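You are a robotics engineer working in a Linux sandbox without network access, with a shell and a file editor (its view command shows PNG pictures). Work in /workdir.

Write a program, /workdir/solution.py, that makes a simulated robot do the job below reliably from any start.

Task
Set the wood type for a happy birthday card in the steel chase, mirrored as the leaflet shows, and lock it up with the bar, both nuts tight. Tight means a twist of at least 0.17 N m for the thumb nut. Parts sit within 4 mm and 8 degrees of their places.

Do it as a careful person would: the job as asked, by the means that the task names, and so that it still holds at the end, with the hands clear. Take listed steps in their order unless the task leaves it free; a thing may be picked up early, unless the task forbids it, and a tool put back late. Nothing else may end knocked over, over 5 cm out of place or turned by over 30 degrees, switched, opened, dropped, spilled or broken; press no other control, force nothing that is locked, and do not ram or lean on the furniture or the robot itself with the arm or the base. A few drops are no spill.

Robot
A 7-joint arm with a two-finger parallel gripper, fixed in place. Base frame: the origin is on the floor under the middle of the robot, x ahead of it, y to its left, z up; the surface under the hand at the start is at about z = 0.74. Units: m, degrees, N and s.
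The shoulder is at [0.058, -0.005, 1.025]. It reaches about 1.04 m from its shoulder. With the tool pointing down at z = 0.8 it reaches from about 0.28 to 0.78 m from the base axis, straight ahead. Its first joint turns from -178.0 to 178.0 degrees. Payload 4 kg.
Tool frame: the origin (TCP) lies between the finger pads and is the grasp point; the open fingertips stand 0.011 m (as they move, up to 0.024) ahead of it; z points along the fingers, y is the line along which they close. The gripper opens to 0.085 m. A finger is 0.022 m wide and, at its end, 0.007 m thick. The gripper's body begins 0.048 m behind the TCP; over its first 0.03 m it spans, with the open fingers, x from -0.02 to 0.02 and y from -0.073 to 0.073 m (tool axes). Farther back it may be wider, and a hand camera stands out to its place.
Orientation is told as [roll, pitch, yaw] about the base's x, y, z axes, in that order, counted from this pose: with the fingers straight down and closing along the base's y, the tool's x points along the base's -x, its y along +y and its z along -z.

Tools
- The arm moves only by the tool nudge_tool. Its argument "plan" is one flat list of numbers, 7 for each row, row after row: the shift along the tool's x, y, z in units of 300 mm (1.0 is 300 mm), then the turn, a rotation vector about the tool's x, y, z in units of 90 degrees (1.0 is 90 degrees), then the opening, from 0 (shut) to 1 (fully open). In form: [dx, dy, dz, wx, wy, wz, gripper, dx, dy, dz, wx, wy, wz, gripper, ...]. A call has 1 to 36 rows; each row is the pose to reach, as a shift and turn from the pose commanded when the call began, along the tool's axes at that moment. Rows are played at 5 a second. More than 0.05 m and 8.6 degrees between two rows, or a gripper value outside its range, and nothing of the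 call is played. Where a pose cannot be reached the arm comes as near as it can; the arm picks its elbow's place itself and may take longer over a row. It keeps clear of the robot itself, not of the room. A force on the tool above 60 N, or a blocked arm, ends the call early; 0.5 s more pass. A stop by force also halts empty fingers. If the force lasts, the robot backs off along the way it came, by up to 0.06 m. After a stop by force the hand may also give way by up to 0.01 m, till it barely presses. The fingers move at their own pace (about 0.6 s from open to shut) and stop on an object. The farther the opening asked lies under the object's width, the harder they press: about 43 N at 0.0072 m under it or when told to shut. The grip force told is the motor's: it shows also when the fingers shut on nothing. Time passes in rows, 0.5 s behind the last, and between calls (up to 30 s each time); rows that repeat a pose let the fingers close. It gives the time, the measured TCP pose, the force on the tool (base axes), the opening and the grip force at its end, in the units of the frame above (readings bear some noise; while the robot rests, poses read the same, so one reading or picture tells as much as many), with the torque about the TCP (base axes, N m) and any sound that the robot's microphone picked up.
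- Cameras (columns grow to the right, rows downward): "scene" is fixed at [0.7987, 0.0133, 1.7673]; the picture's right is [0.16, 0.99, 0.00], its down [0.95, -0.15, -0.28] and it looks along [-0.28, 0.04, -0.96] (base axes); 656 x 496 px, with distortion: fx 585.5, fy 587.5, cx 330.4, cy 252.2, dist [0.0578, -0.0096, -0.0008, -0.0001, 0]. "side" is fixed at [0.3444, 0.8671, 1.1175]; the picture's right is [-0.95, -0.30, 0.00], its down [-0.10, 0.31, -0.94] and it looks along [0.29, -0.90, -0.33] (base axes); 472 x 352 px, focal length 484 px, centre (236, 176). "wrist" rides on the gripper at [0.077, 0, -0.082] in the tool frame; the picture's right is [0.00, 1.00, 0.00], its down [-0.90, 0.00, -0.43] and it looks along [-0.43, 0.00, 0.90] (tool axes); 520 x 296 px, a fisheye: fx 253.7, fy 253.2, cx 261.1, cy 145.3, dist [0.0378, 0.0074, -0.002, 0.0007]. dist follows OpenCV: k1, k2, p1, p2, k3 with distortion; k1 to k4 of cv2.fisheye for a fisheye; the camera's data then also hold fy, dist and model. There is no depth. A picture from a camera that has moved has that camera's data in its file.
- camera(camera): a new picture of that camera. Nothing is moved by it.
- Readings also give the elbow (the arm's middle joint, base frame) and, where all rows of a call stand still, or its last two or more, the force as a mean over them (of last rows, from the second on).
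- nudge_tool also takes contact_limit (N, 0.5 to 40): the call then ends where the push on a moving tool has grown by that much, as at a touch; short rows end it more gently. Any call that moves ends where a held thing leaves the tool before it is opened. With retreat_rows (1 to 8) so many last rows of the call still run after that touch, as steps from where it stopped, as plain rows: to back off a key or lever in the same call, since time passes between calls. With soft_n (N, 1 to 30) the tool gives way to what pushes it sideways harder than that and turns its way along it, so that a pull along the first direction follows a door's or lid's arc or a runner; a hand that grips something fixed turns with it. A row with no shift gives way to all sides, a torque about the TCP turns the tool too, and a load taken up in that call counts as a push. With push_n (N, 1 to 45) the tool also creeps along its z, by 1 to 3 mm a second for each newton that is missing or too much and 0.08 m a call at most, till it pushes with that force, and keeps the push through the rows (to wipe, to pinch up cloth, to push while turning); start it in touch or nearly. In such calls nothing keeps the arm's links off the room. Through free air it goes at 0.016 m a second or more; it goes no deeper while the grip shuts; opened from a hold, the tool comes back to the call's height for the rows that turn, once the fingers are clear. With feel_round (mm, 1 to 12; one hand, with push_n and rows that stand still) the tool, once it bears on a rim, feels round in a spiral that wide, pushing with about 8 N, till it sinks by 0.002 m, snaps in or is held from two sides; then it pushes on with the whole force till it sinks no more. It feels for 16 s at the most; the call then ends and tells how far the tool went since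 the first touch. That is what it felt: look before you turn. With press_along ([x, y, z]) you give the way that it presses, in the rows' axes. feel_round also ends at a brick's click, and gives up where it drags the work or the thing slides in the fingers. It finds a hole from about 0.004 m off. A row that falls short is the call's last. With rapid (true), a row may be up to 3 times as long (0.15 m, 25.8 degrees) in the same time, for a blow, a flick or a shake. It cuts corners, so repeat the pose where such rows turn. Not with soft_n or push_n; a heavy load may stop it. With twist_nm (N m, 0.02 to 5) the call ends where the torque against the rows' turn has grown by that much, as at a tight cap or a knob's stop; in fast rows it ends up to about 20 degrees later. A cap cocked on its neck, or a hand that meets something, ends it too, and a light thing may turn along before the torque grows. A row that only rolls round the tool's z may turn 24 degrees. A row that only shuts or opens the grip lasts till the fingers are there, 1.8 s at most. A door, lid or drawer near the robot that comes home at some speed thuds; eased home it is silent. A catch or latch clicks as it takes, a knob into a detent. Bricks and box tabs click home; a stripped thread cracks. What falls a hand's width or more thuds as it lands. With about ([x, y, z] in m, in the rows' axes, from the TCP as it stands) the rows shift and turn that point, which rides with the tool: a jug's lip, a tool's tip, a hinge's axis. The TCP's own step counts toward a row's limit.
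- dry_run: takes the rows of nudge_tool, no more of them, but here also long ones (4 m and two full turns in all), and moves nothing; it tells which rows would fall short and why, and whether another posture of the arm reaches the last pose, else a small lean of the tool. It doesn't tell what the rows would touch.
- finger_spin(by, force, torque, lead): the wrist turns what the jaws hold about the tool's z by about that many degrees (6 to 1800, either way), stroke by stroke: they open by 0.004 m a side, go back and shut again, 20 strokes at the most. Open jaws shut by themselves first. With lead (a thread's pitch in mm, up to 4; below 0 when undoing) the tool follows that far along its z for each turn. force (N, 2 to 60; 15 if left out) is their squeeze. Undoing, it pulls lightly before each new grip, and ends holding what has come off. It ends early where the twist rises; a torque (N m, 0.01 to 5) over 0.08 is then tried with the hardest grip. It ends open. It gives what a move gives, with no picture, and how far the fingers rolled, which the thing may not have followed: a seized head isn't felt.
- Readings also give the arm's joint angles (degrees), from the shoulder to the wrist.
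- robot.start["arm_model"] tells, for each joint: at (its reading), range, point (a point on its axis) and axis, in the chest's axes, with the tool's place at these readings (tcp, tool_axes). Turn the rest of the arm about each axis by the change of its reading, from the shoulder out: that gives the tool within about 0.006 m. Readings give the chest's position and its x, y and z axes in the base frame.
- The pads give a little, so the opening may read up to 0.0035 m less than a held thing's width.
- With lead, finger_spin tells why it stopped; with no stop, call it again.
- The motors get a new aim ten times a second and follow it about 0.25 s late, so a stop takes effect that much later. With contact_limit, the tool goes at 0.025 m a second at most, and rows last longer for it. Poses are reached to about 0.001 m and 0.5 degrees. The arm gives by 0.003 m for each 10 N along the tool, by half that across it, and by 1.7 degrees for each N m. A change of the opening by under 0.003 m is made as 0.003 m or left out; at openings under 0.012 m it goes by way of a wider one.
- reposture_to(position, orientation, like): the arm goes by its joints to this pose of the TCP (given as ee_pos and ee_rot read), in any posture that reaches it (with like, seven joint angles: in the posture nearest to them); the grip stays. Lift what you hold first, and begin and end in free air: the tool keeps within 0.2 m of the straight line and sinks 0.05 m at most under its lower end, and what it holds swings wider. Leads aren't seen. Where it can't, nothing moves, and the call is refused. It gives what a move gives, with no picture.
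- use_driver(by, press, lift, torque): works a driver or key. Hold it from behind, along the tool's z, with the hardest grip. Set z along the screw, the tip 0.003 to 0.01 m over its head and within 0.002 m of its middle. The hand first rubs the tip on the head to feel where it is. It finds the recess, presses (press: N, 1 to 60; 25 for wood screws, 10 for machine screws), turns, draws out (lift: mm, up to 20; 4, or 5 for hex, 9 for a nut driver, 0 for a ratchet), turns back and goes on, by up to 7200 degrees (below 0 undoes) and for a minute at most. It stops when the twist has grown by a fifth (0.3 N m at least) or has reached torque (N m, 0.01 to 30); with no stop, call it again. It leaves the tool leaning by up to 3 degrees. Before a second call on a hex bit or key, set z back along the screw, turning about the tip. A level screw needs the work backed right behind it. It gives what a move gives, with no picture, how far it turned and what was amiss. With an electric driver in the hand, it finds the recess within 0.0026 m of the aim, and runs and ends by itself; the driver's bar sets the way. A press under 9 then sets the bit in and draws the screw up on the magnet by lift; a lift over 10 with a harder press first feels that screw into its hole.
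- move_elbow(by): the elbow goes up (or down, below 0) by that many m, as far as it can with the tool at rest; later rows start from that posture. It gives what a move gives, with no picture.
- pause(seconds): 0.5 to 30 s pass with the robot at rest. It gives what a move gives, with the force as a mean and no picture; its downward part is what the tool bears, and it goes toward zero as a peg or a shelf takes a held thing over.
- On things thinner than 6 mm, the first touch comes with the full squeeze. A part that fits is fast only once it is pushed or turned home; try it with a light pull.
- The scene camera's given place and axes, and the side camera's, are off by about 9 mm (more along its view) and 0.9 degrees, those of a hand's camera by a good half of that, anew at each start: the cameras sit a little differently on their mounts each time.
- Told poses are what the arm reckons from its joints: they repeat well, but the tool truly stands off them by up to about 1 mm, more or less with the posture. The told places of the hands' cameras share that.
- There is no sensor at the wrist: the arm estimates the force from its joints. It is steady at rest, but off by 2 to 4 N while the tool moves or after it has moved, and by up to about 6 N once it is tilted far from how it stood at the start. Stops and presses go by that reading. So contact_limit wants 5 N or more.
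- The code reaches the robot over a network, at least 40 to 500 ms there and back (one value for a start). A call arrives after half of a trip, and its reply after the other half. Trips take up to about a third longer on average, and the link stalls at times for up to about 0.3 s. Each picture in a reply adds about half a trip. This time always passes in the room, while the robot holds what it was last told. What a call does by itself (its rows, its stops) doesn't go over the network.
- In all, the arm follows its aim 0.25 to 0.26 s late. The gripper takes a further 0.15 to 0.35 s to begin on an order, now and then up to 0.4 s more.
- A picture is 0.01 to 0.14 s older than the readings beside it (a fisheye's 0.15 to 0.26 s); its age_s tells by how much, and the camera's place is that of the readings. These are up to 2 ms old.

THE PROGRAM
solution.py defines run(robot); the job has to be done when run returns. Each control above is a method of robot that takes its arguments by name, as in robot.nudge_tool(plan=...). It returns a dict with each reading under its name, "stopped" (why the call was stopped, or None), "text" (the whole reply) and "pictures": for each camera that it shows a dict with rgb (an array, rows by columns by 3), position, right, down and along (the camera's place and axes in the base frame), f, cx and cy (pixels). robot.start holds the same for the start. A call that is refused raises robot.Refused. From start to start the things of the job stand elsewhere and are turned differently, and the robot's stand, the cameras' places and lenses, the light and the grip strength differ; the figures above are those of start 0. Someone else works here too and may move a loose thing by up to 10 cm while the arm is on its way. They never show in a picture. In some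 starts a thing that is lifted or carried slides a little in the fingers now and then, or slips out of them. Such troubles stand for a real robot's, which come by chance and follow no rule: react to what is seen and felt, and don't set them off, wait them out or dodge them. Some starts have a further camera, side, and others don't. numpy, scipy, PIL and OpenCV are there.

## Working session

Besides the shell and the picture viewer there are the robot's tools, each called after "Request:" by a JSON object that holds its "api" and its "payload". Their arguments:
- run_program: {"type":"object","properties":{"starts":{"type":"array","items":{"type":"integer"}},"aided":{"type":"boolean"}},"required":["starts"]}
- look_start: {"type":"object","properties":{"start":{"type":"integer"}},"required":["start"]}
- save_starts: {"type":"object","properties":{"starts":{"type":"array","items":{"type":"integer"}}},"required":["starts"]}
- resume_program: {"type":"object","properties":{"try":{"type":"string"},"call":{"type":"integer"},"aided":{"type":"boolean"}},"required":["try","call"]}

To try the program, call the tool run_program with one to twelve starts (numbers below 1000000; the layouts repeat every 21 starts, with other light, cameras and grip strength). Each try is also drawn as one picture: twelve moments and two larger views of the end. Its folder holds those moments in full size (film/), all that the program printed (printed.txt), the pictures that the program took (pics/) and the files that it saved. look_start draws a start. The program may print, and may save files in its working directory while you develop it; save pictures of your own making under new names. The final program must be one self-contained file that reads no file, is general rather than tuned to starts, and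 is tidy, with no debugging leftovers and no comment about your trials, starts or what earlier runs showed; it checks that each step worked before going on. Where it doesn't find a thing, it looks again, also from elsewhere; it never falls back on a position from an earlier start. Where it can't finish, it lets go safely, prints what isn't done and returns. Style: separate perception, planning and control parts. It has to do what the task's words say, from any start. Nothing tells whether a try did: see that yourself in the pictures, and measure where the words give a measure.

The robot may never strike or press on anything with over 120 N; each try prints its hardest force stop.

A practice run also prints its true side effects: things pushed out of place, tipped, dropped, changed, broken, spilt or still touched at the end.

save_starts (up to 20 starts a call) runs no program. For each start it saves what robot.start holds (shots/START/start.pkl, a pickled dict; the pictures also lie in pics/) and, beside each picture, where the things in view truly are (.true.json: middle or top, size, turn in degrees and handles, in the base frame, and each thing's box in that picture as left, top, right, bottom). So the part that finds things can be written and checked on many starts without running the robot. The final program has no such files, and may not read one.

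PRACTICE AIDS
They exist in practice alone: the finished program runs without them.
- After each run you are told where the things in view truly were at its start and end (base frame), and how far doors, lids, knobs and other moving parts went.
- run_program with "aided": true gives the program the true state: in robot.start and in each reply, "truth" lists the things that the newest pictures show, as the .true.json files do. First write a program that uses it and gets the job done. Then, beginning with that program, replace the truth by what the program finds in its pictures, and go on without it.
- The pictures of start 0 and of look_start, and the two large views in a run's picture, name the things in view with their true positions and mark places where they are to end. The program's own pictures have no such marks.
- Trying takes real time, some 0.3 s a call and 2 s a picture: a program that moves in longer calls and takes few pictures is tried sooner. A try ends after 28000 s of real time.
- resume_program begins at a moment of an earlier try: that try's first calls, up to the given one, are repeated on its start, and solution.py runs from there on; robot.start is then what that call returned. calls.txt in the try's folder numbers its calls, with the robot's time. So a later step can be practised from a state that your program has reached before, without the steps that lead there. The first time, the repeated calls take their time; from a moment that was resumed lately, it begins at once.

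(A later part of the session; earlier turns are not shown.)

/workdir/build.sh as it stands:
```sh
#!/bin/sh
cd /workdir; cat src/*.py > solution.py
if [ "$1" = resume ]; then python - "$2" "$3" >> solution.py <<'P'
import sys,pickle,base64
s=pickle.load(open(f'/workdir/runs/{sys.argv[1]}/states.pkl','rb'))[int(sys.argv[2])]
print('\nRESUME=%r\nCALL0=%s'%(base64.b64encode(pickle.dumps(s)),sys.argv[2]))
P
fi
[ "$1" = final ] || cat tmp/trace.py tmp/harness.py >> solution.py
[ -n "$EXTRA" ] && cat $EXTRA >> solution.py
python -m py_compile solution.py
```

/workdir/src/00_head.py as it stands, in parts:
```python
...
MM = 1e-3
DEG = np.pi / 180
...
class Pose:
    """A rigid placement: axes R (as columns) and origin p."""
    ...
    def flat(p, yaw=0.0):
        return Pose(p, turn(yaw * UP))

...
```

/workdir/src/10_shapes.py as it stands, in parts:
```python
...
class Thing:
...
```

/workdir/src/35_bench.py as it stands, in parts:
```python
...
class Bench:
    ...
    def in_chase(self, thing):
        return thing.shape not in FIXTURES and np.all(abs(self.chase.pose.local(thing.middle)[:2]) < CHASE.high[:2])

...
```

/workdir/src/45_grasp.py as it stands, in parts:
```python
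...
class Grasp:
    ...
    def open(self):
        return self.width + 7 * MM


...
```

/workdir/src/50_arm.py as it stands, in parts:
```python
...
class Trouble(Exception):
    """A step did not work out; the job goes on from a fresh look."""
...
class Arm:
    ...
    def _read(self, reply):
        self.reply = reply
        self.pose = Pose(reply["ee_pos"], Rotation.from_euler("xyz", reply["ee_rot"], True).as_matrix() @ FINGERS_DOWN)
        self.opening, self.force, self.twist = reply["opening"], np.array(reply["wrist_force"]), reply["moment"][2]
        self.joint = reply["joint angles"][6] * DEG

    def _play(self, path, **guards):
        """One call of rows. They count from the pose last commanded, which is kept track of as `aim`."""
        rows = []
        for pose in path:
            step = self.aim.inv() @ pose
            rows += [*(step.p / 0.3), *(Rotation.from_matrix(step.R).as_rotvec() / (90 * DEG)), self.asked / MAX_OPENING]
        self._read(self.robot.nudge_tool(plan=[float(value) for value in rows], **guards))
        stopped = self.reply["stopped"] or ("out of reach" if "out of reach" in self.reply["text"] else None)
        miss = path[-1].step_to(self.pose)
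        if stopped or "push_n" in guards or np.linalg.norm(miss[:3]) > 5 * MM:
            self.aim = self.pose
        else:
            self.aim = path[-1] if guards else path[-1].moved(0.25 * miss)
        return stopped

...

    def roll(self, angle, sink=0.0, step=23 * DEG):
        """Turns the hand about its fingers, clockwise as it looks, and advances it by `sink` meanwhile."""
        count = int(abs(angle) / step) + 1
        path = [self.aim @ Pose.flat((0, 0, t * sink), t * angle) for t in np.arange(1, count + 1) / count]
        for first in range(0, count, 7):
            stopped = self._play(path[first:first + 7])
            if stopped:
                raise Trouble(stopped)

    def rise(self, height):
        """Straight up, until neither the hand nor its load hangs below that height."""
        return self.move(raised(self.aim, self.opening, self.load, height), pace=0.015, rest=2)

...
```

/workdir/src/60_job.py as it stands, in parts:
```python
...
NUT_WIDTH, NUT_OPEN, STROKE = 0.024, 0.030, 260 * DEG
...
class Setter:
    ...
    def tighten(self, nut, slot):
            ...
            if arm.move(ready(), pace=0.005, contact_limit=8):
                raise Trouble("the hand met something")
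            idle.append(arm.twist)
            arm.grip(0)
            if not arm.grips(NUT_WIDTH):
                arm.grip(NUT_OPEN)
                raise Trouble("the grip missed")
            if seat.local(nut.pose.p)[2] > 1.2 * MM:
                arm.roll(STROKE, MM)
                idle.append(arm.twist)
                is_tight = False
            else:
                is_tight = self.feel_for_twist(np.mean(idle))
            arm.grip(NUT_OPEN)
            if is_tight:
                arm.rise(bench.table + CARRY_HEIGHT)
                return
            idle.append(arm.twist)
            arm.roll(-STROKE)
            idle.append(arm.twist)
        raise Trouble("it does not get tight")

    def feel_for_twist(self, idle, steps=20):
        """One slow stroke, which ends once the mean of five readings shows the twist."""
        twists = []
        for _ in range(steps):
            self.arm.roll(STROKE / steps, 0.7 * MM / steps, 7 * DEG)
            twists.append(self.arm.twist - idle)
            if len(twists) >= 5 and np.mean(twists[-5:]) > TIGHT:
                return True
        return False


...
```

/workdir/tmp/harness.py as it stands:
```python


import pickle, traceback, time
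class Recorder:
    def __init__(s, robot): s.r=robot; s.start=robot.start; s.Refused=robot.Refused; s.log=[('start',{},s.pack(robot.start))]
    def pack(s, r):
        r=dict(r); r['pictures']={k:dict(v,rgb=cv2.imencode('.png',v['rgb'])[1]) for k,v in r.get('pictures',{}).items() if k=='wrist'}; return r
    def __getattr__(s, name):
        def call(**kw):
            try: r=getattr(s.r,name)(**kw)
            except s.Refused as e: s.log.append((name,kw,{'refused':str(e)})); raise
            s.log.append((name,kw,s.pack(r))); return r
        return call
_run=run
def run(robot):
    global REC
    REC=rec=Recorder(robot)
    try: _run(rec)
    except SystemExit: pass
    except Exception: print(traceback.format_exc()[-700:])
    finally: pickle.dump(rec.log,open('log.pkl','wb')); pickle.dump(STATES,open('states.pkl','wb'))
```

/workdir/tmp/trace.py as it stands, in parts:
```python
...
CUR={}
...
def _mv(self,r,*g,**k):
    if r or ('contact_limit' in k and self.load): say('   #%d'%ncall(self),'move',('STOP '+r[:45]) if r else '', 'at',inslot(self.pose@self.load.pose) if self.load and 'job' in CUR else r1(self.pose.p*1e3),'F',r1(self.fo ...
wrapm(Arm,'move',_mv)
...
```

```bash
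cd /workdir; cat runs/020*/trace.txt
```

```text
   chase True 0.73 0.1 0.1 -0.1 -0.0 -0.0 -0.0
   review dropped []
== #282 t434 the bar
   confirm bar True 0.73 moved -0.7 -0.1 -0.1 -0.0 0.0 -0.0 
   #287 move  at -24.0 236.1 29.2 -0.1 0.1 3.3 F -0.4 -1.7 -5.9
   #287 picked at 762.5 67.2 764.3 side 0 slant 0 w 38.8 open 40.0 grasp 0.0 4.0 32.5 tilt 0 j 5.5 69.1 0.1 31.6 0.1 79.3 -2.3
   in hand: ('-0.2 0.3 0.6 0.1 -0.1 0.1', '0.83')
   chase True 0.99 -0.1 -0.3 -0.0 0.0 0.0 0.1
   #290 move  at 0.6 0.1 18.1 -0.1 -0.0 -0.0 F 0.8 -1.7 -4.0
   #291 move  at 0.3 0.5 0.2 -0.1 0.2 -0.0 F -0.3 -1.3 0.4
   confirm bar True 0.84 moved 0.6 -0.1 -0.0 0.0 -0.0 0.1 slot 0.1 0.6 -0.0 0.0 0.0 0.1
== #294 t454 the left nut
   confirm nut True 0.84 moved 0.2 0.5 0.0 -0.0 0.0 0.3 
   #299 move  at 228.5 179.8 13.3 3.8 2.4 89.3 F 0.3 -0.9 -2.1
   #299 picked at 705.9 -67.2 750.5 side 0 slant 4 w 24.0 open 24.4 grasp 0.0 0.0 29.1 tilt 0 j -17.5 62.2 -25.0 54.9 19.9 66.1 86.8
   in hand: ('-0.0 -0.0 -0.1 0.1 -1.6 0.0', '0.85')
   chase True 0.83 -0.2 0.0 0.0 0.0 -0.0 0.0
   #302 move  at -0.5 -0.0 13.1 0.1 0.0 0.1 F -0.1 -2.0 0.4
   #303 move STOP stopped in row 7: the force on the tool chang at 0.3 0.4 6.6 0.1 0.0 -0.0 F -1.2 -1.3 2.0
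   confirm nut True 0.79 moved 0.2 -0.1 0.0 0.0 -0.0 0.1 slot 0.1 0.2 6.0 0.0 0.0 0.1
== #306 t474 the left nut
   chase True 0.60 -0.6 -0.2 0.0 -0.0 -0.0 -0.0
   #308 gauge True -0.5 0.3 7.1 0.85
   chase True 0.66 -0.0 -0.1 0.0 0.0 0.0 0.1
   #316 gauge True -0.3 0.3 5.6 0.84
   chase True 0.65 -1.1 0.5 0.0 0.0 0.0 -0.2
   #324 gauge True -0.2 0.2 5.4 0.78
   chase True 0.65 -0.4 0.4 0.0 0.0 0.0 0.1
   #332 gauge True -0.4 0.3 4.6 0.78
   chase True 0.66 -0.1 -0.5 0.0 0.0 0.0 0.1
   #340 gauge True -0.4 0.3 4.0 0.79
   chase True 0.66 -0.3 1.2 -0.0 -0.0 0.0 0.7
   #348 gauge True -0.2 0.2 2.9 0.81
   chase True 0.68 -0.9 0.4 -0.0 0.0 0.0 -0.1
   #356 gauge True 0.2 0.0 3.1 0.76
```

```bash
cd /workdir; python - <<'E'
s=open('src/50_arm.py').read()
old=s[s.index("    def roll(self"):s.index("    def rise(self")]
new='''    def roll(self, angle, step, sink=0.0):
        """Turns the hand about its fingers, clockwise as it looks, `step` a row, and advances it by `sink` meanwhile."""
        calls = int(abs(angle) / (160 * DEG)) + 1
        rows = int(abs(angle) / calls / step) + 1
        for _ in range(calls):
            stopped = self._play([self.aim @ Pose.flat((0, 0, t * sink), t * angle)
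                                  for t in np.arange(1, rows + 1) / (rows * calls)])
            if stopped:
                raise Trouble(stopped)

'''
s=s.replace(old,new)
s=s.replace('''        self._read(self.robot.nudge_tool(plan=[float(value) for value in rows], **guards))
''','''        try:
            self._read(self.robot.nudge_tool(plan=[float(value) for value in rows], **guards))
        except self.robot.Refused as refusal:
            raise Trouble(str(refusal)) from refusal
''')
open('src/50_arm.py','w').write(s)
s=open('src/60_job.py').read()
s=s.replace("arm.roll(STROKE, MM)","arm.roll(STROKE, 14 * DEG, MM)").replace("arm.roll(-STROKE)","arm.roll(-STROKE, 20 * DEG)").replace("self.arm.roll(STROKE / steps, 0.7 * MM / steps, 7 * DEG)","self.arm.roll(STROKE / steps, 7 * DEG, 0.7 * MM / steps)")
open('src/60_job.py','w').write(s)
t=open('tmp/trace.py').read()
t=t.replace("if r or ('contact_limit' in k and self.load):","if r or ('contact_limit' in k and self.load and 'job' in CUR and CUR['job'].bench.in_chase(Thing(self.load.shape,self.pose@self.load.pose)) and self.pose.p[2]<0.80):")
open('tmp/trace.py','w').write(t)
E
./build.sh
```

```text
(no output)
```

Request:
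{"api": "run_program", "payload": {"starts": [1,2,9,11], "aided": true}}

```text
start 1: the program ran to its end; ended at 1246 s after 743 calls; force stops 0; side effects: none; picture: runs/021_start1/film.png
truly, at the start (base frame, m): type chase middle [0.526, 0.078, 0.751], turned -93.0 degrees; daisy block middle [0.6, 0.427, 0.757], turned -87.0 degrees; letter h block middle [0.54, 0.323, 0.757], turned -89.0 degrees; letter a block middle [0.6, 0.375, 0.757], turned -92.0 degrees; letter p block middle [0.54, 0.427, 0.757], turned -93.0 degrees; letter p block middle [0.6, -0.227, 0.757], turned -93.0 degrees; letter y block middle [0.6, 0.323, 0.757], turned -90.0 degrees; daisy block middle [0.6, -0.123, 0.757], turned -90.0 degrees; letter b block middle [0.654, -0.233, 0.757], turned -59.0 degrees; letter i block middle [0.647, 0.323, 0.757], turned -164.0 degrees; letter r block middle [0.54, -0.123, 0.757], turned -89.0 degrees; letter t block middle [0.66, 0.375, 0.757], turned -93.0 degrees; letter h block middle [0.6, -0.175, 0.757], turned -88.0 degrees; letter d block middle [0.54, 0.375, 0.757], turned -91.0 degrees; letter a block middle [0.535, -0.236, 0.757], turned 27.0 degrees; letter y block middle [0.66, -0.123, 0.757], turned -91.0 degrees
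truly, at the end (base frame, m): type chase middle [0.526, 0.077, 0.751], turned -93.0 degrees; daisy block middle [0.563, 0.144, 0.758], turned 87.0 degrees; letter h block middle [0.507, 0.086, 0.758], turned -93.0 degrees; letter a block middle [0.509, 0.129, 0.758], turned -93.0 degrees; letter p block middle [0.56, 0.098, 0.758], turned -93.0 degrees; letter p block middle [0.559, 0.077, 0.758], turned -93.0 degrees; letter y block middle [0.51, 0.15, 0.758], turned -93.0 degrees; daisy block middle [0.556, 0.008, 0.758], turned -93.0 degrees; letter b block middle [0.503, 0.008, 0.758], turned -93.0 degrees; letter i block middle [0.504, 0.026, 0.758], turned 87.0 degrees; letter r block middle [0.505, 0.043, 0.758], turned -93.0 degrees; letter t block middle [0.506, 0.064, 0.758], turned -93.0 degrees; letter h block middle [0.557, 0.034, 0.758], turned -93.0 degrees; letter d block middle [0.508, 0.107, 0.758], turned -93.0 degrees; letter a block middle [0.558, 0.055, 0.758], turned -93.0 degrees; letter y block middle [0.561, 0.12, 0.758], turned -93.0 degrees
#87 Y in the top row trouble: stopped in row 7: the held thing left the tool; the commande
#223 D in the bottom row trouble: it does not sit in its place
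#230 D in the bottom row trouble: the hand has no room to take it
#237 D in the bottom row trouble: the hand has no room to take it
#292 H in the top row trouble: something is in the way
#299 H in the top row trouble: something is in the way
#306 H in the top row trouble: something is in the way
#439 H in the top row trouble: something is in the way
#446 H in the top row trouble: something is in the way
#453 H in the top row trouble: something is in the way
The type is set and locked up, and both nuts are tight.

start 2: the program ran to its end; ended at 1001 s after 556 calls; force stops 0; side effects: none; picture: runs/021_start2/film.png
truly, at the start (base frame, m): type chase middle [0.529, -0.02, 0.751], turned -94.0 degrees; daisy block middle [0.6, 0.327, 0.757], turned -87.0 degrees; letter h block middle [0.54, 0.223, 0.757], turned -89.0 degrees; letter a block middle [0.6, 0.275, 0.757], turned -92.0 degrees; letter p block middle [0.54, 0.327, 0.757], turned -93.0 degrees; letter p block middle [0.599, -0.305, 0.757], turned -18.0 degrees; letter y block middle [0.6, 0.223, 0.757], turned -90.0 degrees; daisy block middle [0.6, -0.223, 0.757], turned -90.0 degrees; letter b block middle [0.534, -0.335, 0.757], turned 6.0 degrees; letter i block middle [0.66, 0.223, 0.757], turned -91.0 degrees; letter r block middle [0.543, -0.207, 0.757], turned -91.0 degrees; letter t block middle [0.675, 0.26, 0.757], turned -106.0 degrees; letter h block middle [0.65, -0.338, 0.757], turned -38.0 degrees; letter d block middle [0.54, 0.275, 0.757], turned -91.0 degrees; letter a block middle [0.523, -0.276, 0.757], turned 90.0 degrees; letter y block middle [0.712, -0.173, 0.752], turned 76.0 degrees
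truly, at the end (base frame, m): type chase middle [0.529, -0.019, 0.751], turned -94.0 degrees; daisy block middle [0.567, 0.047, 0.758], turned 86.0 degrees; letter h block middle [0.56, -0.064, 0.758], turned -94.0 degrees; letter a block middle [0.561, -0.042, 0.758], turned -94.0 degrees; letter p block middle [0.562, -0.021, 0.758], turned -94.0 degrees; letter p block middle [0.564, 0.001, 0.758], turned -94.0 degrees; letter y block middle [0.565, 0.022, 0.758], turned -94.0 degrees; daisy block middle [0.558, -0.088, 0.758], turned 86.0 degrees; letter b block middle [0.506, -0.089, 0.758], turned -92.0 degrees; letter i block middle [0.507, -0.071, 0.758], turned -94.0 degrees; letter r block middle [0.507, -0.054, 0.758], turned -94.0 degrees; letter t block middle [0.509, -0.032, 0.758], turned -94.0 degrees; letter h block middle [0.51, -0.011, 0.758], turned -94.0 degrees; letter d block middle [0.512, 0.011, 0.758], turned -94.0 degrees; letter a block middle [0.513, 0.032, 0.758], turned -94.0 degrees; letter y block middle [0.515, 0.054, 0.758], turned -94.0 degrees
#399 the left nut trouble: it is not on its stud
#406 the spacer trouble: something is in the way
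#415 the spacer trouble: it is not what it seemed
#422 the spacer trouble: something is in the way
#477 the spacer trouble: something is in the way
#484 the spacer trouble: something is in the way
#491 the spacer trouble: something is in the way
#546 the spacer trouble: something is in the way
#553 the spacer trouble: something is in the way
Stopped (something is in the way). Not done: the spacer, Y in the top row, P in the top row, I in the bottom row, the bar, the left nut, the right nut.

start 9: the program ran to its end; ended at 1174 s after 648 calls; force stops 0; side effects: none; picture: runs/021_start9/film.png
truly, at the start (base frame, m): type chase middle [0.517, -0.03, 0.751], turned -42.0 degrees; daisy block middle [0.65, 0.277, 0.757], turned -87.0 degrees; letter h block middle [0.59, 0.173, 0.757], turned -89.0 degrees; letter a block middle [0.65, 0.225, 0.757], turned -92.0 degrees; letter p block middle [0.59, 0.277, 0.757], turned -93.0 degrees; letter p block middle [0.715, -0.38, 0.757], turned -46.0 degrees; letter y block middle [0.65, 0.173, 0.757], turned -90.0 degrees; daisy block middle [0.648, -0.297, 0.757], turned -79.0 degrees; letter b block middle [0.641, -0.42, 0.757], turned 110.0 degrees; letter i block middle [0.774, 0.177, 0.746], turned 178.0 degrees; letter r block middle [0.59, -0.309, 0.757], turned -78.0 degrees; letter t block middle [0.71, 0.225, 0.757], turned -93.0 degrees; letter h block middle [0.659, -0.348, 0.757], turned -77.0 degrees; letter d block middle [0.59, 0.225, 0.757], turned -91.0 degrees; letter a block middle [0.6, -0.36, 0.757], turned -76.0 degrees; letter y block middle [0.707, -0.285, 0.757], turned -80.0 degrees
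truly, at the end (base frame, m): type chase middle [0.517, -0.03, 0.751], turned -42.0 degrees; daisy block middle [0.489, 0.042, 0.758], turned -42.0 degrees; letter h block middle [0.571, -0.033, 0.758], turned -42.0 degrees; letter a block middle [0.555, -0.018, 0.758], turned -42.0 degrees; letter p block middle [0.539, -0.004, 0.758], turned -42.0 degrees; letter p block middle [0.523, 0.011, 0.758], turned -42.0 degrees; letter y block middle [0.507, 0.025, 0.758], turned -42.0 degrees; daisy block middle [0.591, -0.051, 0.758], turned -42.0 degrees; letter b block middle [0.558, -0.092, 0.758], turned -42.0 degrees; letter i block middle [0.544, -0.079, 0.758], turned -42.0 degrees; letter r block middle [0.531, -0.068, 0.758], turned -42.0 degrees; letter t block middle [0.515, -0.053, 0.758], turned -42.0 degrees; letter h block middle [0.499, -0.039, 0.758], turned -42.0 degrees; letter d block middle [0.483, -0.024, 0.758], turned -42.0 degrees; letter a block middle [0.467, -0.01, 0.758], turned -42.0 degrees; letter y block middle [0.451, 0.004, 0.758], turned -42.0 degrees
#272 staged I
#283 staged I
#424 the left nut trouble: it is not on its stud
#431 the spacer trouble: something is in the way
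#438 the spacer trouble: something is in the way
#445 the spacer trouble: something is in the way
#500 Y in the top row trouble: something is in the way
#507 Y in the top row trouble: something is in the way
#514 Y in the top row trouble: something is in the way
#569 the spacer trouble: something is in the way
#576 the spacer trouble: something is in the way
#583 the spacer trouble: something is in the way
#638 the spacer trouble: something is in the way
#645 the spacer trouble: something is in the way
Stopped (something is in the way). Not done: the spacer, Y in the top row, P in the top row, A in the top row, H in the top row, * in the top row, Y in the bottom row, A in the bottom row, D in the bottom row, H in the bottom row, T in the bottom row, R in the bottom row, the left nut, the right nut.

start 11: the program ran to its end; ended at 1103 s after 605 calls; force stops 0; side effects: none; picture: runs/021_start11/film.png
truly, at the start (base frame, m): type chase middle [0.524, 0.145, 0.751], turned 10.0 degrees; daisy block middle [0.65, 0.427, 0.757], turned -87.0 degrees; letter h block middle [0.59, 0.323, 0.757], turned -89.0 degrees; letter a block middle [0.65, 0.375, 0.757], turned -92.0 degrees; letter p block middle [0.59, 0.427, 0.757], turned -93.0 degrees; letter p block middle [0.716, -0.235, 0.757], turned -109.0 degrees; letter y block middle [0.538, 0.278, 0.752], turned -156.0 degrees; daisy block middle [0.65, -0.123, 0.757], turned -90.0 degrees; letter b block middle [0.575, -0.224, 0.757], turned -107.0 degrees; letter i block middle [0.642, 0.253, 0.746], turned -146.0 degrees; letter r block middle [0.573, -0.15, 0.757], turned -16.0 degrees; letter t block middle [0.71, 0.375, 0.757], turned -93.0 degrees; letter h block middle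 [0.623, -0.17, 0.757], turned -136.0 degrees; letter d block middle [0.729, 0.326, 0.757], turned 160.0 degrees; letter a block middle [0.628, -0.062, 0.752], turned -86.0 degrees; letter y block middle [0.728, -0.111, 0.757], turned -155.0 degrees
truly, at the end (base frame, m): type chase middle [0.524, 0.145, 0.751], turned 10.0 degrees; daisy block middle [0.45, 0.166, 0.758], turned -170.0 degrees; letter h block middle [0.559, 0.185, 0.758], turned 10.0 degrees; letter a block middle [0.538, 0.182, 0.758], turned 10.0 degrees; letter p block middle [0.496, 0.174, 0.758], turned 10.0 degrees; letter p block middle [0.517, 0.178, 0.758], turned 10.0 degrees; letter y block middle [0.457, 0.113, 0.758], turned 10.0 degrees; daisy block middle [0.585, 0.19, 0.758], turned 10.0 degrees; letter b block middle [0.597, 0.138, 0.758], turned 10.0 degrees; letter i block middle [0.579, 0.136, 0.758], turned -170.0 degrees; letter r block middle [0.562, 0.132, 0.758], turned 10.0 degrees; letter t block middle [0.541, 0.128, 0.758], turned 10.0 degrees; letter h block middle [0.52, 0.125, 0.758], turned 10.0 degrees; letter d block middle [0.499, 0.121, 0.758], turned 10.0 degrees; letter a block middle [0.478, 0.117, 0.758], turned 10.0 degrees; letter y block middle [0.475, 0.17, 0.758], turned 10.0 degrees
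#184 Y in the bottom row trouble: it left the fingers
#229 D in the bottom row trouble: out of reach
#242 D in the bottom row trouble: it is not where it was
#316 staged I
#450 the left nut trouble: it is not on its stud
#457 the spacer trouble: something is in the way
#464 the spacer trouble: something is in the way
#471 the spacer trouble: something is in the way
#526 the spacer trouble: something is in the way
#533 the spacer trouble: something is in the way
#540 the spacer trouble: something is in the way
#595 the spacer trouble: something is in the way
#602 the spacer trouble: something is in the way
Stopped (something is in the way). Not done: the spacer, * in the top row, Y in the top row, P in the top row, P in the top row, A in the top row, H in the top row, * in the top row, Y in the bottom row, A in the bottom row, D in the bottom row, H in the bottom row, T in the bottom row, R in the bottom row, I in the bottom row, B in the bottom row, the bar, the left nut, the right nut.
```

```bash
cd /workdir; for d in runs/021*; do echo $d; grep -v "^   chase True\|^   in hand: (\|^   confirm . True\|move  at\|picked at\|gauge True\|^==" $d/trace.txt | cut -c1-220; done
```

```text
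runs/021_start1
   review dropped []
known leaflet chase tray tray board bar spacer nut nut I E T * D A L A Y P * P H H R B Y | missing [] table 740.4
   confirm spacer True 0.82 moved 0.3 -0.3 0.0 -0.0 -0.0 -0.0 
   confirm spacer True 0.92 moved 0.4 0.0 -0.0 -0.0 0.0 0.0 slot -0.1 0.4 -0.0 -0.0 -0.0 0.0
   #87 move STOP stopped in row 7: the held thing left the too at -16.9 2.1 41.6 0.1 -0.0 0.3 F 1.1 0.8 1.0
  !! TROUBLE #87 stopped in row 7: the held thing left the tool; the commanded pose is now the measured one
  recover #87 
   review dropped []
   adopt [('Y', 0, '0', '573.0 193.8 758.2'), ('L', 0, '17', '638.7 243.4 756.0')] ['0.84', '0.60']
   missing []
  !! TROUBLE #223 it does not sit in its place
  recover #223 
   review dropped []
   missing []
  !! TROUBLE #230 the hand has no room to take it
  recover #230 
   review dropped []
   missing []
  !! TROUBLE #237 the hand has no room to take it
  recover #237 afresh
   adopt [('leaflet', 0, '1', '884.2 80.4 861.4')] ['1.78', '1.60', '1.44', '1.23', '1.00']
   adopt [('chase', 0, '0', '524.7 78.9 751.5')] ['1.67', '0.73', '0.62', '0.73', '0.69']
   review dropped []
   adopt [('tray', 0, '0', '599.5 -173.1 745.9'), ('tray', 0, '0', '598.5 376.2 745.9')] ['1.96', '1.94', '0.81', '0.74']
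   adopt [('board', 0, '0', '689.3 123.2 747.4')] ['1.49', '0.79', '0.75']
   confirm tray True 0.90 moved 0.2 -0.4 -0.1 -0.0 0.0 -0.0 
   confirm board True 0.59 moved 0.3 -0.6 -0.2 0.0 -0.1 -0.0 
   confirm tray True 0.86 moved 0.2 -0.6 -0.2 0.0 0.0 0.0 
   adopt [('bar', 0, '0', '720.3 122.5 764.5')] ['1.89']
   adopt [('nut', 0, '0', '662.6 236.7 751.2'), ('nut', 0, '0', '689.9 -45.4 745.5')] ['1.76', '1.75']
   adopt [('E', 0, '0', '658.7 427.5 757.0'), ('I', 0, '0', '645.8 323.7 756.9'), ('T', 0, '0', '658.7 375.7 757.0'), ('L', 0, '0', '659.4 -173.7 757.0'), ('H', 0, '0', '538.7 323.5 756.9'), ('B', 0, '0', '653.5 -231.7 7
known leaflet chase spacer * Y P P A H * Y A D tray tray board bar nut nut E I T L H B R | missing [] table 740.4
   missing []
  !! TROUBLE #292 something is in the way
  recover #292 
   review dropped []
   missing []
  !! TROUBLE #299 something is in the way
  recover #299 
   review dropped []
   missing []
  !! TROUBLE #306 something is in the way
  recover #306 afresh
   adopt [('leaflet', 0, '1', '884.5 80.1 860.1')] ['1.77', '1.61', '1.43', '1.20', '0.99']
   adopt [('chase', 0, '0', '524.9 78.6 751.5')] ['1.67', '0.71', '0.61', '0.72', '0.67']
   review dropped []
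   adopt [('tray', 0, '0', '598.2 376.1 745.9'), ('tray', 0, '0', '599.6 -173.3 745.9')] ['1.93', '1.95', '0.84', '0.73']
   adopt [('board', 0, '0', '689.3 123.1 747.4')] ['1.47', '0.78']
   confirm tray True 0.90 moved -0.0 -0.2 -0.1 -0.0 0.1 0.0 
   confirm board True 0.59 moved 0.3 -0.3 -0.1 -0.0 -0.1 -0.0 
   confirm tray True 0.88 moved 0.4 -0.3 -0.1 0.0 0.0 0.0 
   adopt [('bar', 0, '0', '720.2 122.8 764.5')] ['1.88']
   adopt [('nut', 0, '0', '689.8 -45.5 745.4'), ('nut', 0, '0', '662.5 236.8 751.3')] ['1.73', '1.74']
   adopt [('E', 0, '0', '658.6 427.8 757.0'), ('I', 0, '0', '645.7 323.9 757.0'), ('T', 0, '0', '658.6 375.9 757.0'), ('L', 0, '0', '659.4 -173.7 757.0'), ('H', 0, '0', '538.6 323.6 757.0'), ('B', 0, '0', '653.6 -231.7 7
known leaflet chase spacer * Y P P A H * Y A D tray tray board bar nut nut E I T L H B R | missing [] table 740.4
   missing []
   review dropped []
  !! TROUBLE #439 something is in the way
  recover #439 
   review dropped []
   missing []
  !! TROUBLE #446 something is in the way
  recover #446 
   review dropped []
   adopt [('I', 0, '0', '455.5 65.8 752.1'), ('I', 0, '0', '453.7 34.1 758.0')] ['0.65', '0.66']
   missing []
  !! TROUBLE #453 something is in the way
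  recover #453 afresh
   adopt [('leaflet', 0, '1', '884.1 80.1 860.9')] ['1.75', '1.61', '1.42', '1.07', '0.78']
   adopt [('chase', 0, '0', '524.6 78.8 751.5')] ['1.60', '0.79', '0.62', '0.72', '0.71']
   review dropped []
   adopt [('tray', 0, '0', '599.4 -173.3 745.9'), ('tray', 0, '0', '598.1 375.8 746.0')] ['1.95', '1.92', '0.81', '0.76']
   adopt [('board', 0, '0', '689.0 123.0 747.4')] ['1.48', '0.76']
   confirm tray True 0.91 moved 0.1 -0.1 -0.1 -0.0 0.0 0.0 
   confirm board True 0.58 moved 0.6 -0.3 -0.1 0.0 -0.1 -0.0 
   confirm tray True 0.87 moved 0.4 -0.1 -0.0 0.0 0.1 0.0 
   adopt [('bar', 0, '0', '720.3 122.8 764.6')] ['1.88']
   adopt [('nut', 0, '0', '662.5 236.9 751.3'), ('nut', 0, '0', '689.7 -45.4 745.4')] ['1.75', '1.68']
   adopt [('E', 0, '0', '658.7 427.8 757.1'), ('L', 0, '0', '659.3 -173.6 757.0')] ['0.88', '0.90']
known leaflet chase spacer * Y P P A H * Y A D H T R I B tray tray board bar nut nut E L | missing [] table 740.5
   missing []
   confirm bar True 0.81 moved -0.3 0.2 -0.0 0.0 -0.0 0.1 
   confirm bar True 0.85 moved 0.8 0.1 -0.0 -0.0 0.0 -0.1 slot -0.1 0.8 -0.0 -0.0 -0.0 -0.1
   confirm nut True 0.73 moved 0.1 -0.6 0.0 0.0 -0.0 0.0 
   #529 move STOP stopped in row 5: the force on the tool chang at 0.1 0.1 5.6 0.2 0.1 0.2 F 1.3 1.5 1.4
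   confirm nut True 0.79 moved 0.1 -0.1 -0.0 0.0 -0.0 -0.0 slot 0.0 0.1 6.0 0.0 0.0 -0.0
   twist True idle -0.00 -0.02 0.42 0.17 0.41 0.10 0.17 grip 43.3
   confirm nut True 0.78 moved -0.1 0.3 -0.0 0.0 0.0 0.0 
   #625 move STOP stopped in row 5: the force on the tool chang at -0.6 -0.1 6.4 0.1 0.0 0.1 F 1.5 1.8 -1.0
   confirm nut True 0.72 moved -0.4 0.6 0.0 -0.0 -0.0 -0.0 slot -0.6 -0.4 6.0 0.0 0.0 -0.0
   twist False idle -0.04 -0.07 -0.01 0.00 0.00 -0.14 0.01 -0.02 0.03 -0.12 0.09 -0.06 -0.10 0.01 0.00 0.13 0.10 0.12 -0.01 0.08 0.03 grip 43.6
   twist True idle -0.04 0.15 0.01 -0.00 0.25 0.08 0.08 -0.02 0.04 0.10 0.13 0.06 0.20 -0.02 0.48 0.11 0.24 0.31 0.19 grip 44.0
   review dropped []
runs/021_start11
   review dropped []
   suspects I [(1, '640.5 257.3 747.1'), (1, '559.0 -249.7 744.4'), (1, '566.4 454.6 745.4')]
   adopt [('I', 2, '0', '641.1 254.3 747.1')] ['0.60']
known leaflet chase tray tray board bar spacer nut nut E T D A P * Y P R H L H B * A Y I | missing [] table 740.6
   confirm spacer True 0.83 moved 0.0 -0.0 -0.0 0.0 0.0 -0.1 
   confirm spacer True 0.91 moved 0.3 0.0 -0.0 -0.0 0.0 -0.1 slot 0.3 -0.0 -0.0 -0.0 0.0 -0.1
   #184 move STOP stopped in row 1: the held thing left the too at 4.3 -1.3 23.9 -0.1 0.2 0.3 F 0.0 3.0 1.7
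  !! TROUBLE #184 it left the fingers
  recover #184 
   review dropped []
   adopt [('Y', 0, '0', '461.6 109.4 758.5')] ['0.81']
   missing []
   #228 move STOP out of reach at 6.6 -1.1 28.2 -0.0 -9.5 -0.0 F 1.9 0.1 3.9
   #229 move STOP out of reach at 7.7 -1.3 37.9 0.0 -10.2 -0.0 F 1.7 1.3 1.6
  !! TROUBLE #229 out of reach
  recover #229 
   review dropped []
   missing []
   confirm D False 0.14 moved 0.0 0.0 0.0 0.0 0.0 0.0 
  !! TROUBLE #242 it is not where it was
  recover #242 
   review dropped []
   adopt [('D', 0, '18', '732.9 324.5 760.6')] ['0.86']
   missing []
   review dropped []
   confirm bar True 0.86 moved 0.2 0.2 -0.0 -0.0 -0.0 0.1 
   confirm bar True 0.88 moved 0.5 -0.4 0.0 -0.0 -0.0 -0.4 slot 0.4 -0.4 0.0 -0.0 -0.0 -0.4
   confirm nut True 0.74 moved -0.1 0.1 -0.0 -0.0 -0.0 1.3 
   #371 move STOP stopped in row 6: the force on the tool chang at 0.3 -0.5 5.5 -0.0 -0.1 0.0 F -2.6 1.1 1.4
   confirm nut True 0.82 moved 0.3 -0.0 -0.0 0.0 -0.0 -0.1 slot 0.3 -0.0 6.0 0.0 -0.0 -0.1
   twist False idle 0.01 0.10 0.05 -0.00 0.06 0.02 0.01 -0.03 0.02 0.09 0.11 0.20 0.08 0.02 0.10 0.04 -0.10 0.05 0.01 0.11 0.08 grip 21.0
   #450 gauge False -0.6 -0.4 0.6 0.23
  !! TROUBLE #450 it is not on its stud
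  recover #450 
   review dropped []
   adopt [('nut', 0, '9', '415.7 77.3 759.6')] ['1.37']
   missing []
  !! TROUBLE #457 something is in the way
  recover #457 
   review dropped []
   missing []
  !! TROUBLE #464 something is in the way
  recover #464 
   review dropped []
   missing []
  !! TROUBLE #471 something is in the way
  recover #471 afresh
   adopt [('leaflet', 0, '2', '932.5 176.4 859.4')] ['1.78', '1.51', '0.74', '0.90', '0.96']
   adopt [('chase', 0, '0', '523.3 146.2 751.7')] ['1.44', '0.75', '0.59', '0.69', '0.71']
   review dropped []
   adopt [('tray', 0, '0', '649.8 -173.3 746.1'), ('tray', 0, '0', '648.9 375.9 746.1')] ['1.95', '1.83', '0.84', '0.79']
   adopt [('board', 0, '0', '741.9 101.6 747.6')] ['1.64']
   confirm tray True 0.90 moved 0.4 -0.5 -0.0 -0.0 0.0 -0.0 
   confirm board True 0.72 moved 5.1 -0.2 -0.1 0.0 0.0 0.0 
   confirm tray True 0.87 moved 0.5 0.1 -0.1 -0.0 0.0 -0.0 
   adopt [('nut', 0, '13', '684.5 -38.9 748.4')] ['1.86']
   adopt [('E', 0, '0', '709.3 428.0 757.2'), ('L', 0, '0', '710.2 -173.9 757.2')] ['0.91', '0.85']
known leaflet chase spacer * Y P P A H * Y A D H T R I B bar nut tray tray board nut E L | missing [] table 740.6
   missing []
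  !! TROUBLE #526 something is in the way
  recover #526 
   review dropped []
   missing []
  !! TROUBLE #533 something is in the way
  recover #533 
   review dropped []
   missing []
  !! TROUBLE #540 something is in the way
  recover #540 afresh
   adopt [('leaflet', 0, '2', '932.5 176.7 859.3')] ['1.78', '1.44', '0.90', '1.09']
   adopt [('chase', 0, '0', '523.4 146.2 751.6')] ['1.43', '0.77', '0.63', '0.64', '0.70']
   review dropped []
   adopt [('tray', 0, '0', '649.8 -173.4 746.1'), ('tray', 0, '0', '648.9 376.0 746.1')] ['1.96', '1.83', '0.85', '0.74', '0.77']
   adopt [('board', 0, '0', '741.9 101.7 747.6')] ['1.65']
   confirm tray True 0.89 moved 0.4 -0.3 -0.1 -0.0 0.0 0.0 
   confirm board True 0.72 moved 5.0 -0.3 -0.1 -0.0 0.0 0.0 
   confirm tray True 0.87 moved 0.4 -0.1 -0.1 -0.0 0.1 -0.0 
   adopt [('nut', 0, '11', '684.4 -38.8 748.4')] ['1.85']
   adopt [('E', 0, '0', '709.2 427.9 757.2'), ('L', 0, '0', '710.1 -173.9 757.2')] ['0.86', '0.91', '0.62']
known leaflet chase spacer * Y P P A H * Y A D H T R I B bar nut tray tray board nut E L | missing [] table 740.6
   missing []
  !! TROUBLE #595 something is in the way
  recover #595 
   review dropped []
   missing []
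  !! TROUBLE #602 something is in the way
runs/021_start2
   review dropped []
known leaflet chase tray tray board bar spacer nut nut E I A Y T Y * D P P H H L * R A B | missing [] table 740.1
   confirm spacer True 0.84 moved -0.2 -0.0 -0.0 0.0 0.0 -0.0 
   confirm spacer True 0.88 moved -0.1 0.2 0.0 0.0 -0.0 -0.1 slot -0.2 -0.1 0.0 -0.0 0.0 -0.1
   review dropped []
   confirm bar True 0.80 moved -0.3 0.1 -0.0 -0.0 -0.0 0.0 
   confirm bar True 0.85 moved 0.5 0.3 -0.0 -0.0 -0.0 -0.2 slot -0.3 0.5 -0.0 0.0 -0.0 -0.2
   confirm nut True 0.81 moved -0.1 -0.4 -0.0 0.0 -0.0 -0.0 
   #314 move STOP stopped in row 5: the force on the tool chang at -0.1 -0.2 5.8 -0.2 -0.0 0.1 F -0.7 -0.0 0.2
   confirm nut True 0.77 moved 0.2 0.4 -0.0 0.0 -0.0 0.1 slot -0.4 0.1 6.0 0.0 0.0 0.1
   #399 gauge False 0.0 -0.1 -0.6 0.21
  !! TROUBLE #399 it is not on its stud
  recover #399 
   review dropped []
   missing ['nut']
  !! TROUBLE #406 something is in the way
  recover #406 
   confirm bar False 0.38 moved 0.0 0.0 0.0 0.0 0.0 -0.0 slot -4.2 -65.5 3.8 6.0 -3.1 -1.4
   review dropped ['bar']
   adopt [('bar', 0, '23', '473.2 -13.7 753.4')] ['1.32']
   adopt [('nut', 0, '5', '488.9 102.0 758.0')] ['1.43']
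   missing []
   reread -> *
  !! TROUBLE #415 it is not what it seemed
  recover #415 
   confirm bar False 0.36 moved 0.0 0.0 0.0 0.0 0.0 0.0 slot -5.5 -65.5 -1.6 23.1 -0.3 -0.6
   review dropped ['bar']
   adopt [('bar', 0, '7', '481.4 -11.8 765.6')] ['1.34']
   adopt [('L', 0, '0', '622.6 134.0 757.8')] ['0.61']
   missing []
  !! TROUBLE #422 something is in the way
  recover #422 afresh
   adopt [('leaflet', 0, '2', '889.5 5.3 861.0')] ['1.72', '1.43', '0.98', '0.98']
   adopt [('chase', 0, '0', '529.0 -19.2 751.2')] ['1.48', '0.71', '0.68', '0.65']
   confirm * False 0.33 moved 0.0 0.0 0.0 0.0 0.0 -0.0 slot -70.2 24.1 0.3 -8.2 6.5 86.7
   confirm P False 0.39 moved 0.0 0.0 0.0 -0.0 0.0 0.0 slot -1.7 25.2 0.6 -9.4 -0.2 -4.5
   confirm A False 0.31 moved 0.0 0.0 0.0 0.0 0.0 -0.0 slot 21.4 25.7 -0.4 -10.9 -0.8 -6.0
   confirm H False 0.26 moved 0.0 0.0 0.0 0.0 0.0 0.0 slot 43.9 27.9 -1.7 -7.3 -0.6 -4.2
   confirm * False 0.17 moved 0.0 0.0 0.0 -0.0 0.0 -0.0 slot 68.5 27.4 -0.8 -7.8 1.0 -5.2
   confirm Y False -0.04 moved 0.0 0.0 0.0 0.0 0.0 -0.0 slot -73.8 -27.0 -0.8 9.6 -3.2 1.4
   confirm A False 0.29 moved 0.0 0.0 0.0 0.0 -0.0 -0.0 slot -54.2 -28.5 -0.6 0.6 3.3 -0.9
   confirm D False 0.32 moved 0.0 0.0 0.0 0.0 -0.0 0.0 slot -30.5 -33.0 -2.2 -10.9 -0.5 -4.2
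   confirm H False 0.16 moved 0.0 0.0 0.0 0.0 -0.0 -0.0 slot -10.0 -27.5 0.6 0.6 0.3 0.1
   confirm T False 0.36 moved 0.0 0.0 0.0 0.0 -0.0 0.0 slot 14.4 -34.1 -2.2 -14.2 -1.5 -6.3
   confirm R False 0.39 moved 0.0 0.0 0.0 0.0 -0.0 -0.0 slot 34.3 -31.9 -0.1 -5.9 0.8 -4.5
   confirm B False 0.22 moved 0.0 0.0 0.0 -0.0 0.0 -0.0 slot 70.7 -29.8 -0.8 -5.7 2.7 -6.5
   confirm nut False 0.21 moved 0.0 0.0 0.0 0.0 -0.0 0.0 slot -123.9 -61.7 7.3 1.7 3.6 -85.2
   confirm bar False 0.15 moved 0.0 0.0 0.0 0.0 0.0 -0.0 slot -6.7 -60.7 9.4 2.5 -6.1 -0.5
   review dropped ['*', 'P', 'A', 'H', '*', 'Y', 'A', 'D', 'H', 'T', 'R', 'B', 'nut', 'bar']
   adopt [('tray', 0, '0', '600.3 -274.0 745.8'), ('tray', 0, '0', '600.2 275.4 745.7')] ['1.93', '1.80', '0.76', '0.75']
   adopt [('board', 0, '0', '689.9 16.1 747.3')] ['1.63', '0.80', '0.67']
   confirm tray True 0.87 moved -0.2 -0.3 -0.1 -0.0 0.0 -0.0 
   confirm board True 0.70 moved 4.6 0.7 -0.3 0.0 0.1 0.0 
   confirm tray True 0.89 moved -0.2 0.0 -0.1 -0.0 -0.0 0.1 
   adopt [('bar', 0, '9', '482.5 -14.6 768.8')] ['1.18']
   adopt [('nut', 0, '0', '649.5 126.3 751.1')] ['1.70']
   adopt [('E', 0, '0', '659.8 327.4 756.8'), ('*', 0, '3', '567.0 47.4 756.7'), ('L', 0, '0', '660.1 -274.4 756.7'), ('R', 0, '0', '507.1 -53.7 757.9'), ('*', 0, '4', '558.7 -88.0 757.7'), ('D', 0, '0', '511.4 10.6 757.
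known leaflet chase spacer Y P I tray tray board bar nut E * L R * D Y P T H H A A B | missing ['nut'] table 740.3
   missing ['nut']
  !! TROUBLE #477 something is in the way
  recover #477 
   review dropped []
   missing ['nut']
  !! TROUBLE #484 something is in the way
  recover #484 
   review dropped []
   adopt [('I', 0, '25', '500.1 287.1 766.7')] ['0.62']
   missing ['nut']
  !! TROUBLE #491 something is in the way
  recover #491 afresh
   adopt [('leaflet', 0, '2', '889.3 5.7 860.9')] ['1.73', '1.35', '1.10', '0.99']
   adopt [('chase', 0, '0', '529.2 -19.3 751.4')] ['1.48', '0.72', '0.70', '0.69']
   review dropped []
   adopt [('tray', 0, '0', '600.2 -274.0 745.7'), ('tray', 0, '0', '600.2 275.5 745.7')] ['1.94', '1.82', '0.80', '0.77']
   adopt [('board', 0, '0', '690.6 16.2 747.3')] ['1.62', '0.79', '0.69']
   confirm tray True 0.87 moved -0.1 -0.1 -0.1 -0.0 0.0 -0.0 
   confirm board True 0.68 moved 4.0 0.6 -0.3 0.0 0.1 0.2 
   confirm tray True 0.88 moved -0.3 -0.2 -0.1 -0.0 -0.0 0.1 
   adopt [('nut', 0, '0', '649.6 126.6 751.1')] ['1.69']
   adopt [('E', 0, '0', '659.8 327.2 756.8'), ('L', 0, '0', '660.0 -274.5 756.8')] ['0.91', '0.85']
known leaflet chase spacer Y P I bar * R * D Y P T H H A A B tray tray board nut E L | missing ['nut'] table 740.3
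   missing ['nut']
  !! TROUBLE #546 something is in the way
  recover #546 
   review dropped []
   missing ['nut']
  !! TROUBLE #553 something is in the way
runs/021_start9
   review dropped []
   suspects I [(1, '773.1 176.7 746.8'), (1, '762.4 -282.6 750.3'), (1, '769.7 -217.7 746.8')]
   adopt [('I', 2, '0', '773.1 176.7 746.7')] ['0.80']
known leaflet chase tray tray board bar spacer nut nut E A T D Y * Y H P R A L P H * B I | missing [] table 740.3
   confirm spacer True 0.82 moved 0.2 0.2 -0.0 0.0 -0.0 0.1 
   confirm spacer True 0.94 moved -0.2 -0.1 -0.0 0.0 0.0 0.3 slot -0.1 -0.2 -0.0 -0.0 0.0 0.3
   review dropped []
   confirm bar True 0.82 moved 0.0 0.0 0.0 -0.0 0.1 -0.0 
   confirm bar True 0.81 moved 0.7 0.2 -0.0 -0.0 -0.0 0.1 slot 0.4 0.6 -0.0 0.0 -0.0 0.1
   confirm nut True 0.81 moved 0.4 -0.1 -0.0 0.0 0.0 -3.3 
   #339 move STOP stopped in row 6: the force on the tool chang at 0.3 0.1 5.9 -0.0 -0.1 -0.2 F -2.0 1.7 -1.2
   confirm nut True 0.79 moved 0.2 -0.2 -0.0 0.0 -0.0 -0.1 slot 0.3 -0.0 6.0 0.0 0.0 -0.1
   #424 gauge False 0.0 -0.9 -0.0 0.45
  !! TROUBLE #424 it is not on its stud
  recover #424 
   review dropped []
   adopt [('nut', 0, '8', '396.7 15.1 758.7')] ['1.36']
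   missing []
  !! TROUBLE #431 something is in the way
  recover #431 
   review dropped []
   missing []
  !! TROUBLE #438 something is in the way
  recover #438 
   review dropped []
   missing []
  !! TROUBLE #445 something is in the way
  recover #445 afresh
   adopt [('leaflet', 0, '1', '938.6 -65.2 860.4')] ['1.87', '1.34', '1.05', '1.04']
   adopt [('chase', 0, '0', '516.8 -29.0 751.3')] ['1.48', '0.83', '0.80', '0.67', '0.74']
   confirm * False 0.26 moved 0.0 0.0 0.0 -0.0 0.0 -0.0 slot -66.2 21.5 -1.6 2.7 -1.1 0.8
   confirm P False 0.25 moved 0.0 0.0 0.0 0.0 -0.0 0.0 slot -20.6 23.4 -1.1 3.9 -1.5 4.3
   confirm I False 0.19 moved 0.0 0.0 0.0 -0.0 -0.0 0.0 slot 50.9 -22.4 2.2 0.0 0.0 0.1
   confirm B False 0.09 moved 0.0 0.0 0.0 0.0 0.0 -0.0 slot 69.6 -20.6 2.5 -0.0 -0.0 -0.5
   confirm bar False 0.20 moved 0.0 0.0 0.0 0.0 -0.0 0.0 slot -1.4 -53.4 1.1 0.0 -0.0 -1.2
   review dropped ['*', 'P', 'I', 'B', 'bar']
   adopt [('tray', 0, '0', '649.1 225.6 745.6'), ('tray', 0, '0', '658.3 -347.0 745.7')] ['1.90', '1.81', '0.73', '0.87']
   adopt [('board', 0, '0', '742.2 -49.2 747.2')] ['1.68']
   confirm tray True 0.90 moved -0.1 -0.3 -0.2 -0.1 0.0 0.0 
   confirm board True 0.70 moved -0.2 -0.2 -0.1 -0.0 0.0 0.0 
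   confirm tray True 0.91 moved 0.1 -0.4 -0.1 -0.0 0.0 0.0 
   adopt [('bar', 0, '4', '484.6 -64.5 768.9')] ['1.33', '0.94']
   adopt [('nut', 0, '0', '705.5 -165.4 751.1')] ['1.73']
   adopt [('E', 0, '0', '709.1 277.3 756.8'), ('L', 0, '0', '717.0 -335.7 756.7'), ('P', 0, '5', '523.6 10.5 757.7'), ('*', 0, '0', '488.3 41.8 757.8'), ('I', 0, '0', '543.1 -79.2 757.8'), ('B', 0, '0', '557.0 -92.0 757.
known leaflet chase spacer Y P A H * Y A D H T R nut tray tray board bar nut E L P * I B | missing [] table 740.2
   missing []
  !! TROUBLE #500 something is in the way
  recover #500 
   review dropped []
   missing []
  !! TROUBLE #507 something is in the way
  recover #507 
   review dropped []
   missing []
  !! TROUBLE #514 something is in the way
  recover #514 afresh
   adopt [('leaflet', 0, '1', '939.0 -65.4 860.5')] ['1.84', '1.33', '0.96', '1.05']
   adopt [('chase', 0, '0', '516.8 -29.0 751.3')] ['1.47', '0.82', '0.80', '0.68', '0.73']
   review dropped []
   adopt [('tray', 0, '0', '649.3 225.6 745.7'), ('tray', 0, '0', '658.2 -347.1 745.8')] ['1.87', '1.81', '0.76', '0.73']
   adopt [('board', 0, '0', '742.1 -49.3 747.3')] ['1.68']
   confirm tray True 0.89 moved 0.1 0.0 -0.2 -0.1 0.0 -0.0 
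   confirm board True 0.69 moved 0.1 0.0 -0.1 -0.1 0.0 -0.0 
   confirm tray True 0.91 moved -0.1 -0.3 -0.1 -0.0 0.0 0.1 
   adopt [('nut', 0, '0', '705.5 -165.3 751.2')] ['1.74']
   adopt [('E', 0, '0', '709.2 277.5 756.8'), ('L', 0, '0', '717.1 -335.5 756.8')] ['0.92', '0.86']
known leaflet chase spacer Y P A H * Y A D H T R nut bar P * I B tray tray board nut E L | missing [] table 740.2
   missing []
  !! TROUBLE #569 something is in the way
  recover #569 
   review dropped []
   missing []
  !! TROUBLE #576 something is in the way
  recover #576 
   review dropped []
   missing []
  !! TROUBLE #583 something is in the way
  recover #583 afresh
   adopt [('leaflet', 0, '1', '938.9 -65.2 860.6')] ['1.86', '1.32', '1.04', '1.02']
   adopt [('chase', 0, '0', '516.7 -28.9 751.3')] ['1.47', '0.83', '0.77', '0.68', '0.67']
   review dropped []
   adopt [('tray', 0, '0', '649.2 225.5 745.7'), ('tray', 0, '0', '658.4 -347.1 745.8')] ['1.92', '1.80', '0.73', '0.73']
   adopt [('board', 0, '0', '742.3 -49.3 747.2')] ['1.69']
   confirm tray True 0.91 moved -0.1 -0.2 -0.1 -0.0 0.0 0.0 
   confirm board True 0.69 moved -0.2 -0.1 -0.0 -0.0 0.0 0.0 
   confirm tray True 0.90 moved 0.2 -0.1 -0.1 -0.0 0.0 0.0 
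   adopt [('nut', 0, '0', '705.6 -165.4 751.2')] ['1.72', '1.16']
   adopt [('E', 0, '0', '709.2 277.4 756.8'), ('L', 0, '0', '717.1 -335.5 756.8')] ['0.92', '0.88']
known leaflet chase spacer Y P A H * Y A D H T R nut bar P * I B tray tray board nut E L | missing [] table 740.2
   missing []
  !! TROUBLE #638 something is in the way
  recover #638 
   review dropped []
   missing []
  !! TROUBLE #645 something is in the way
```

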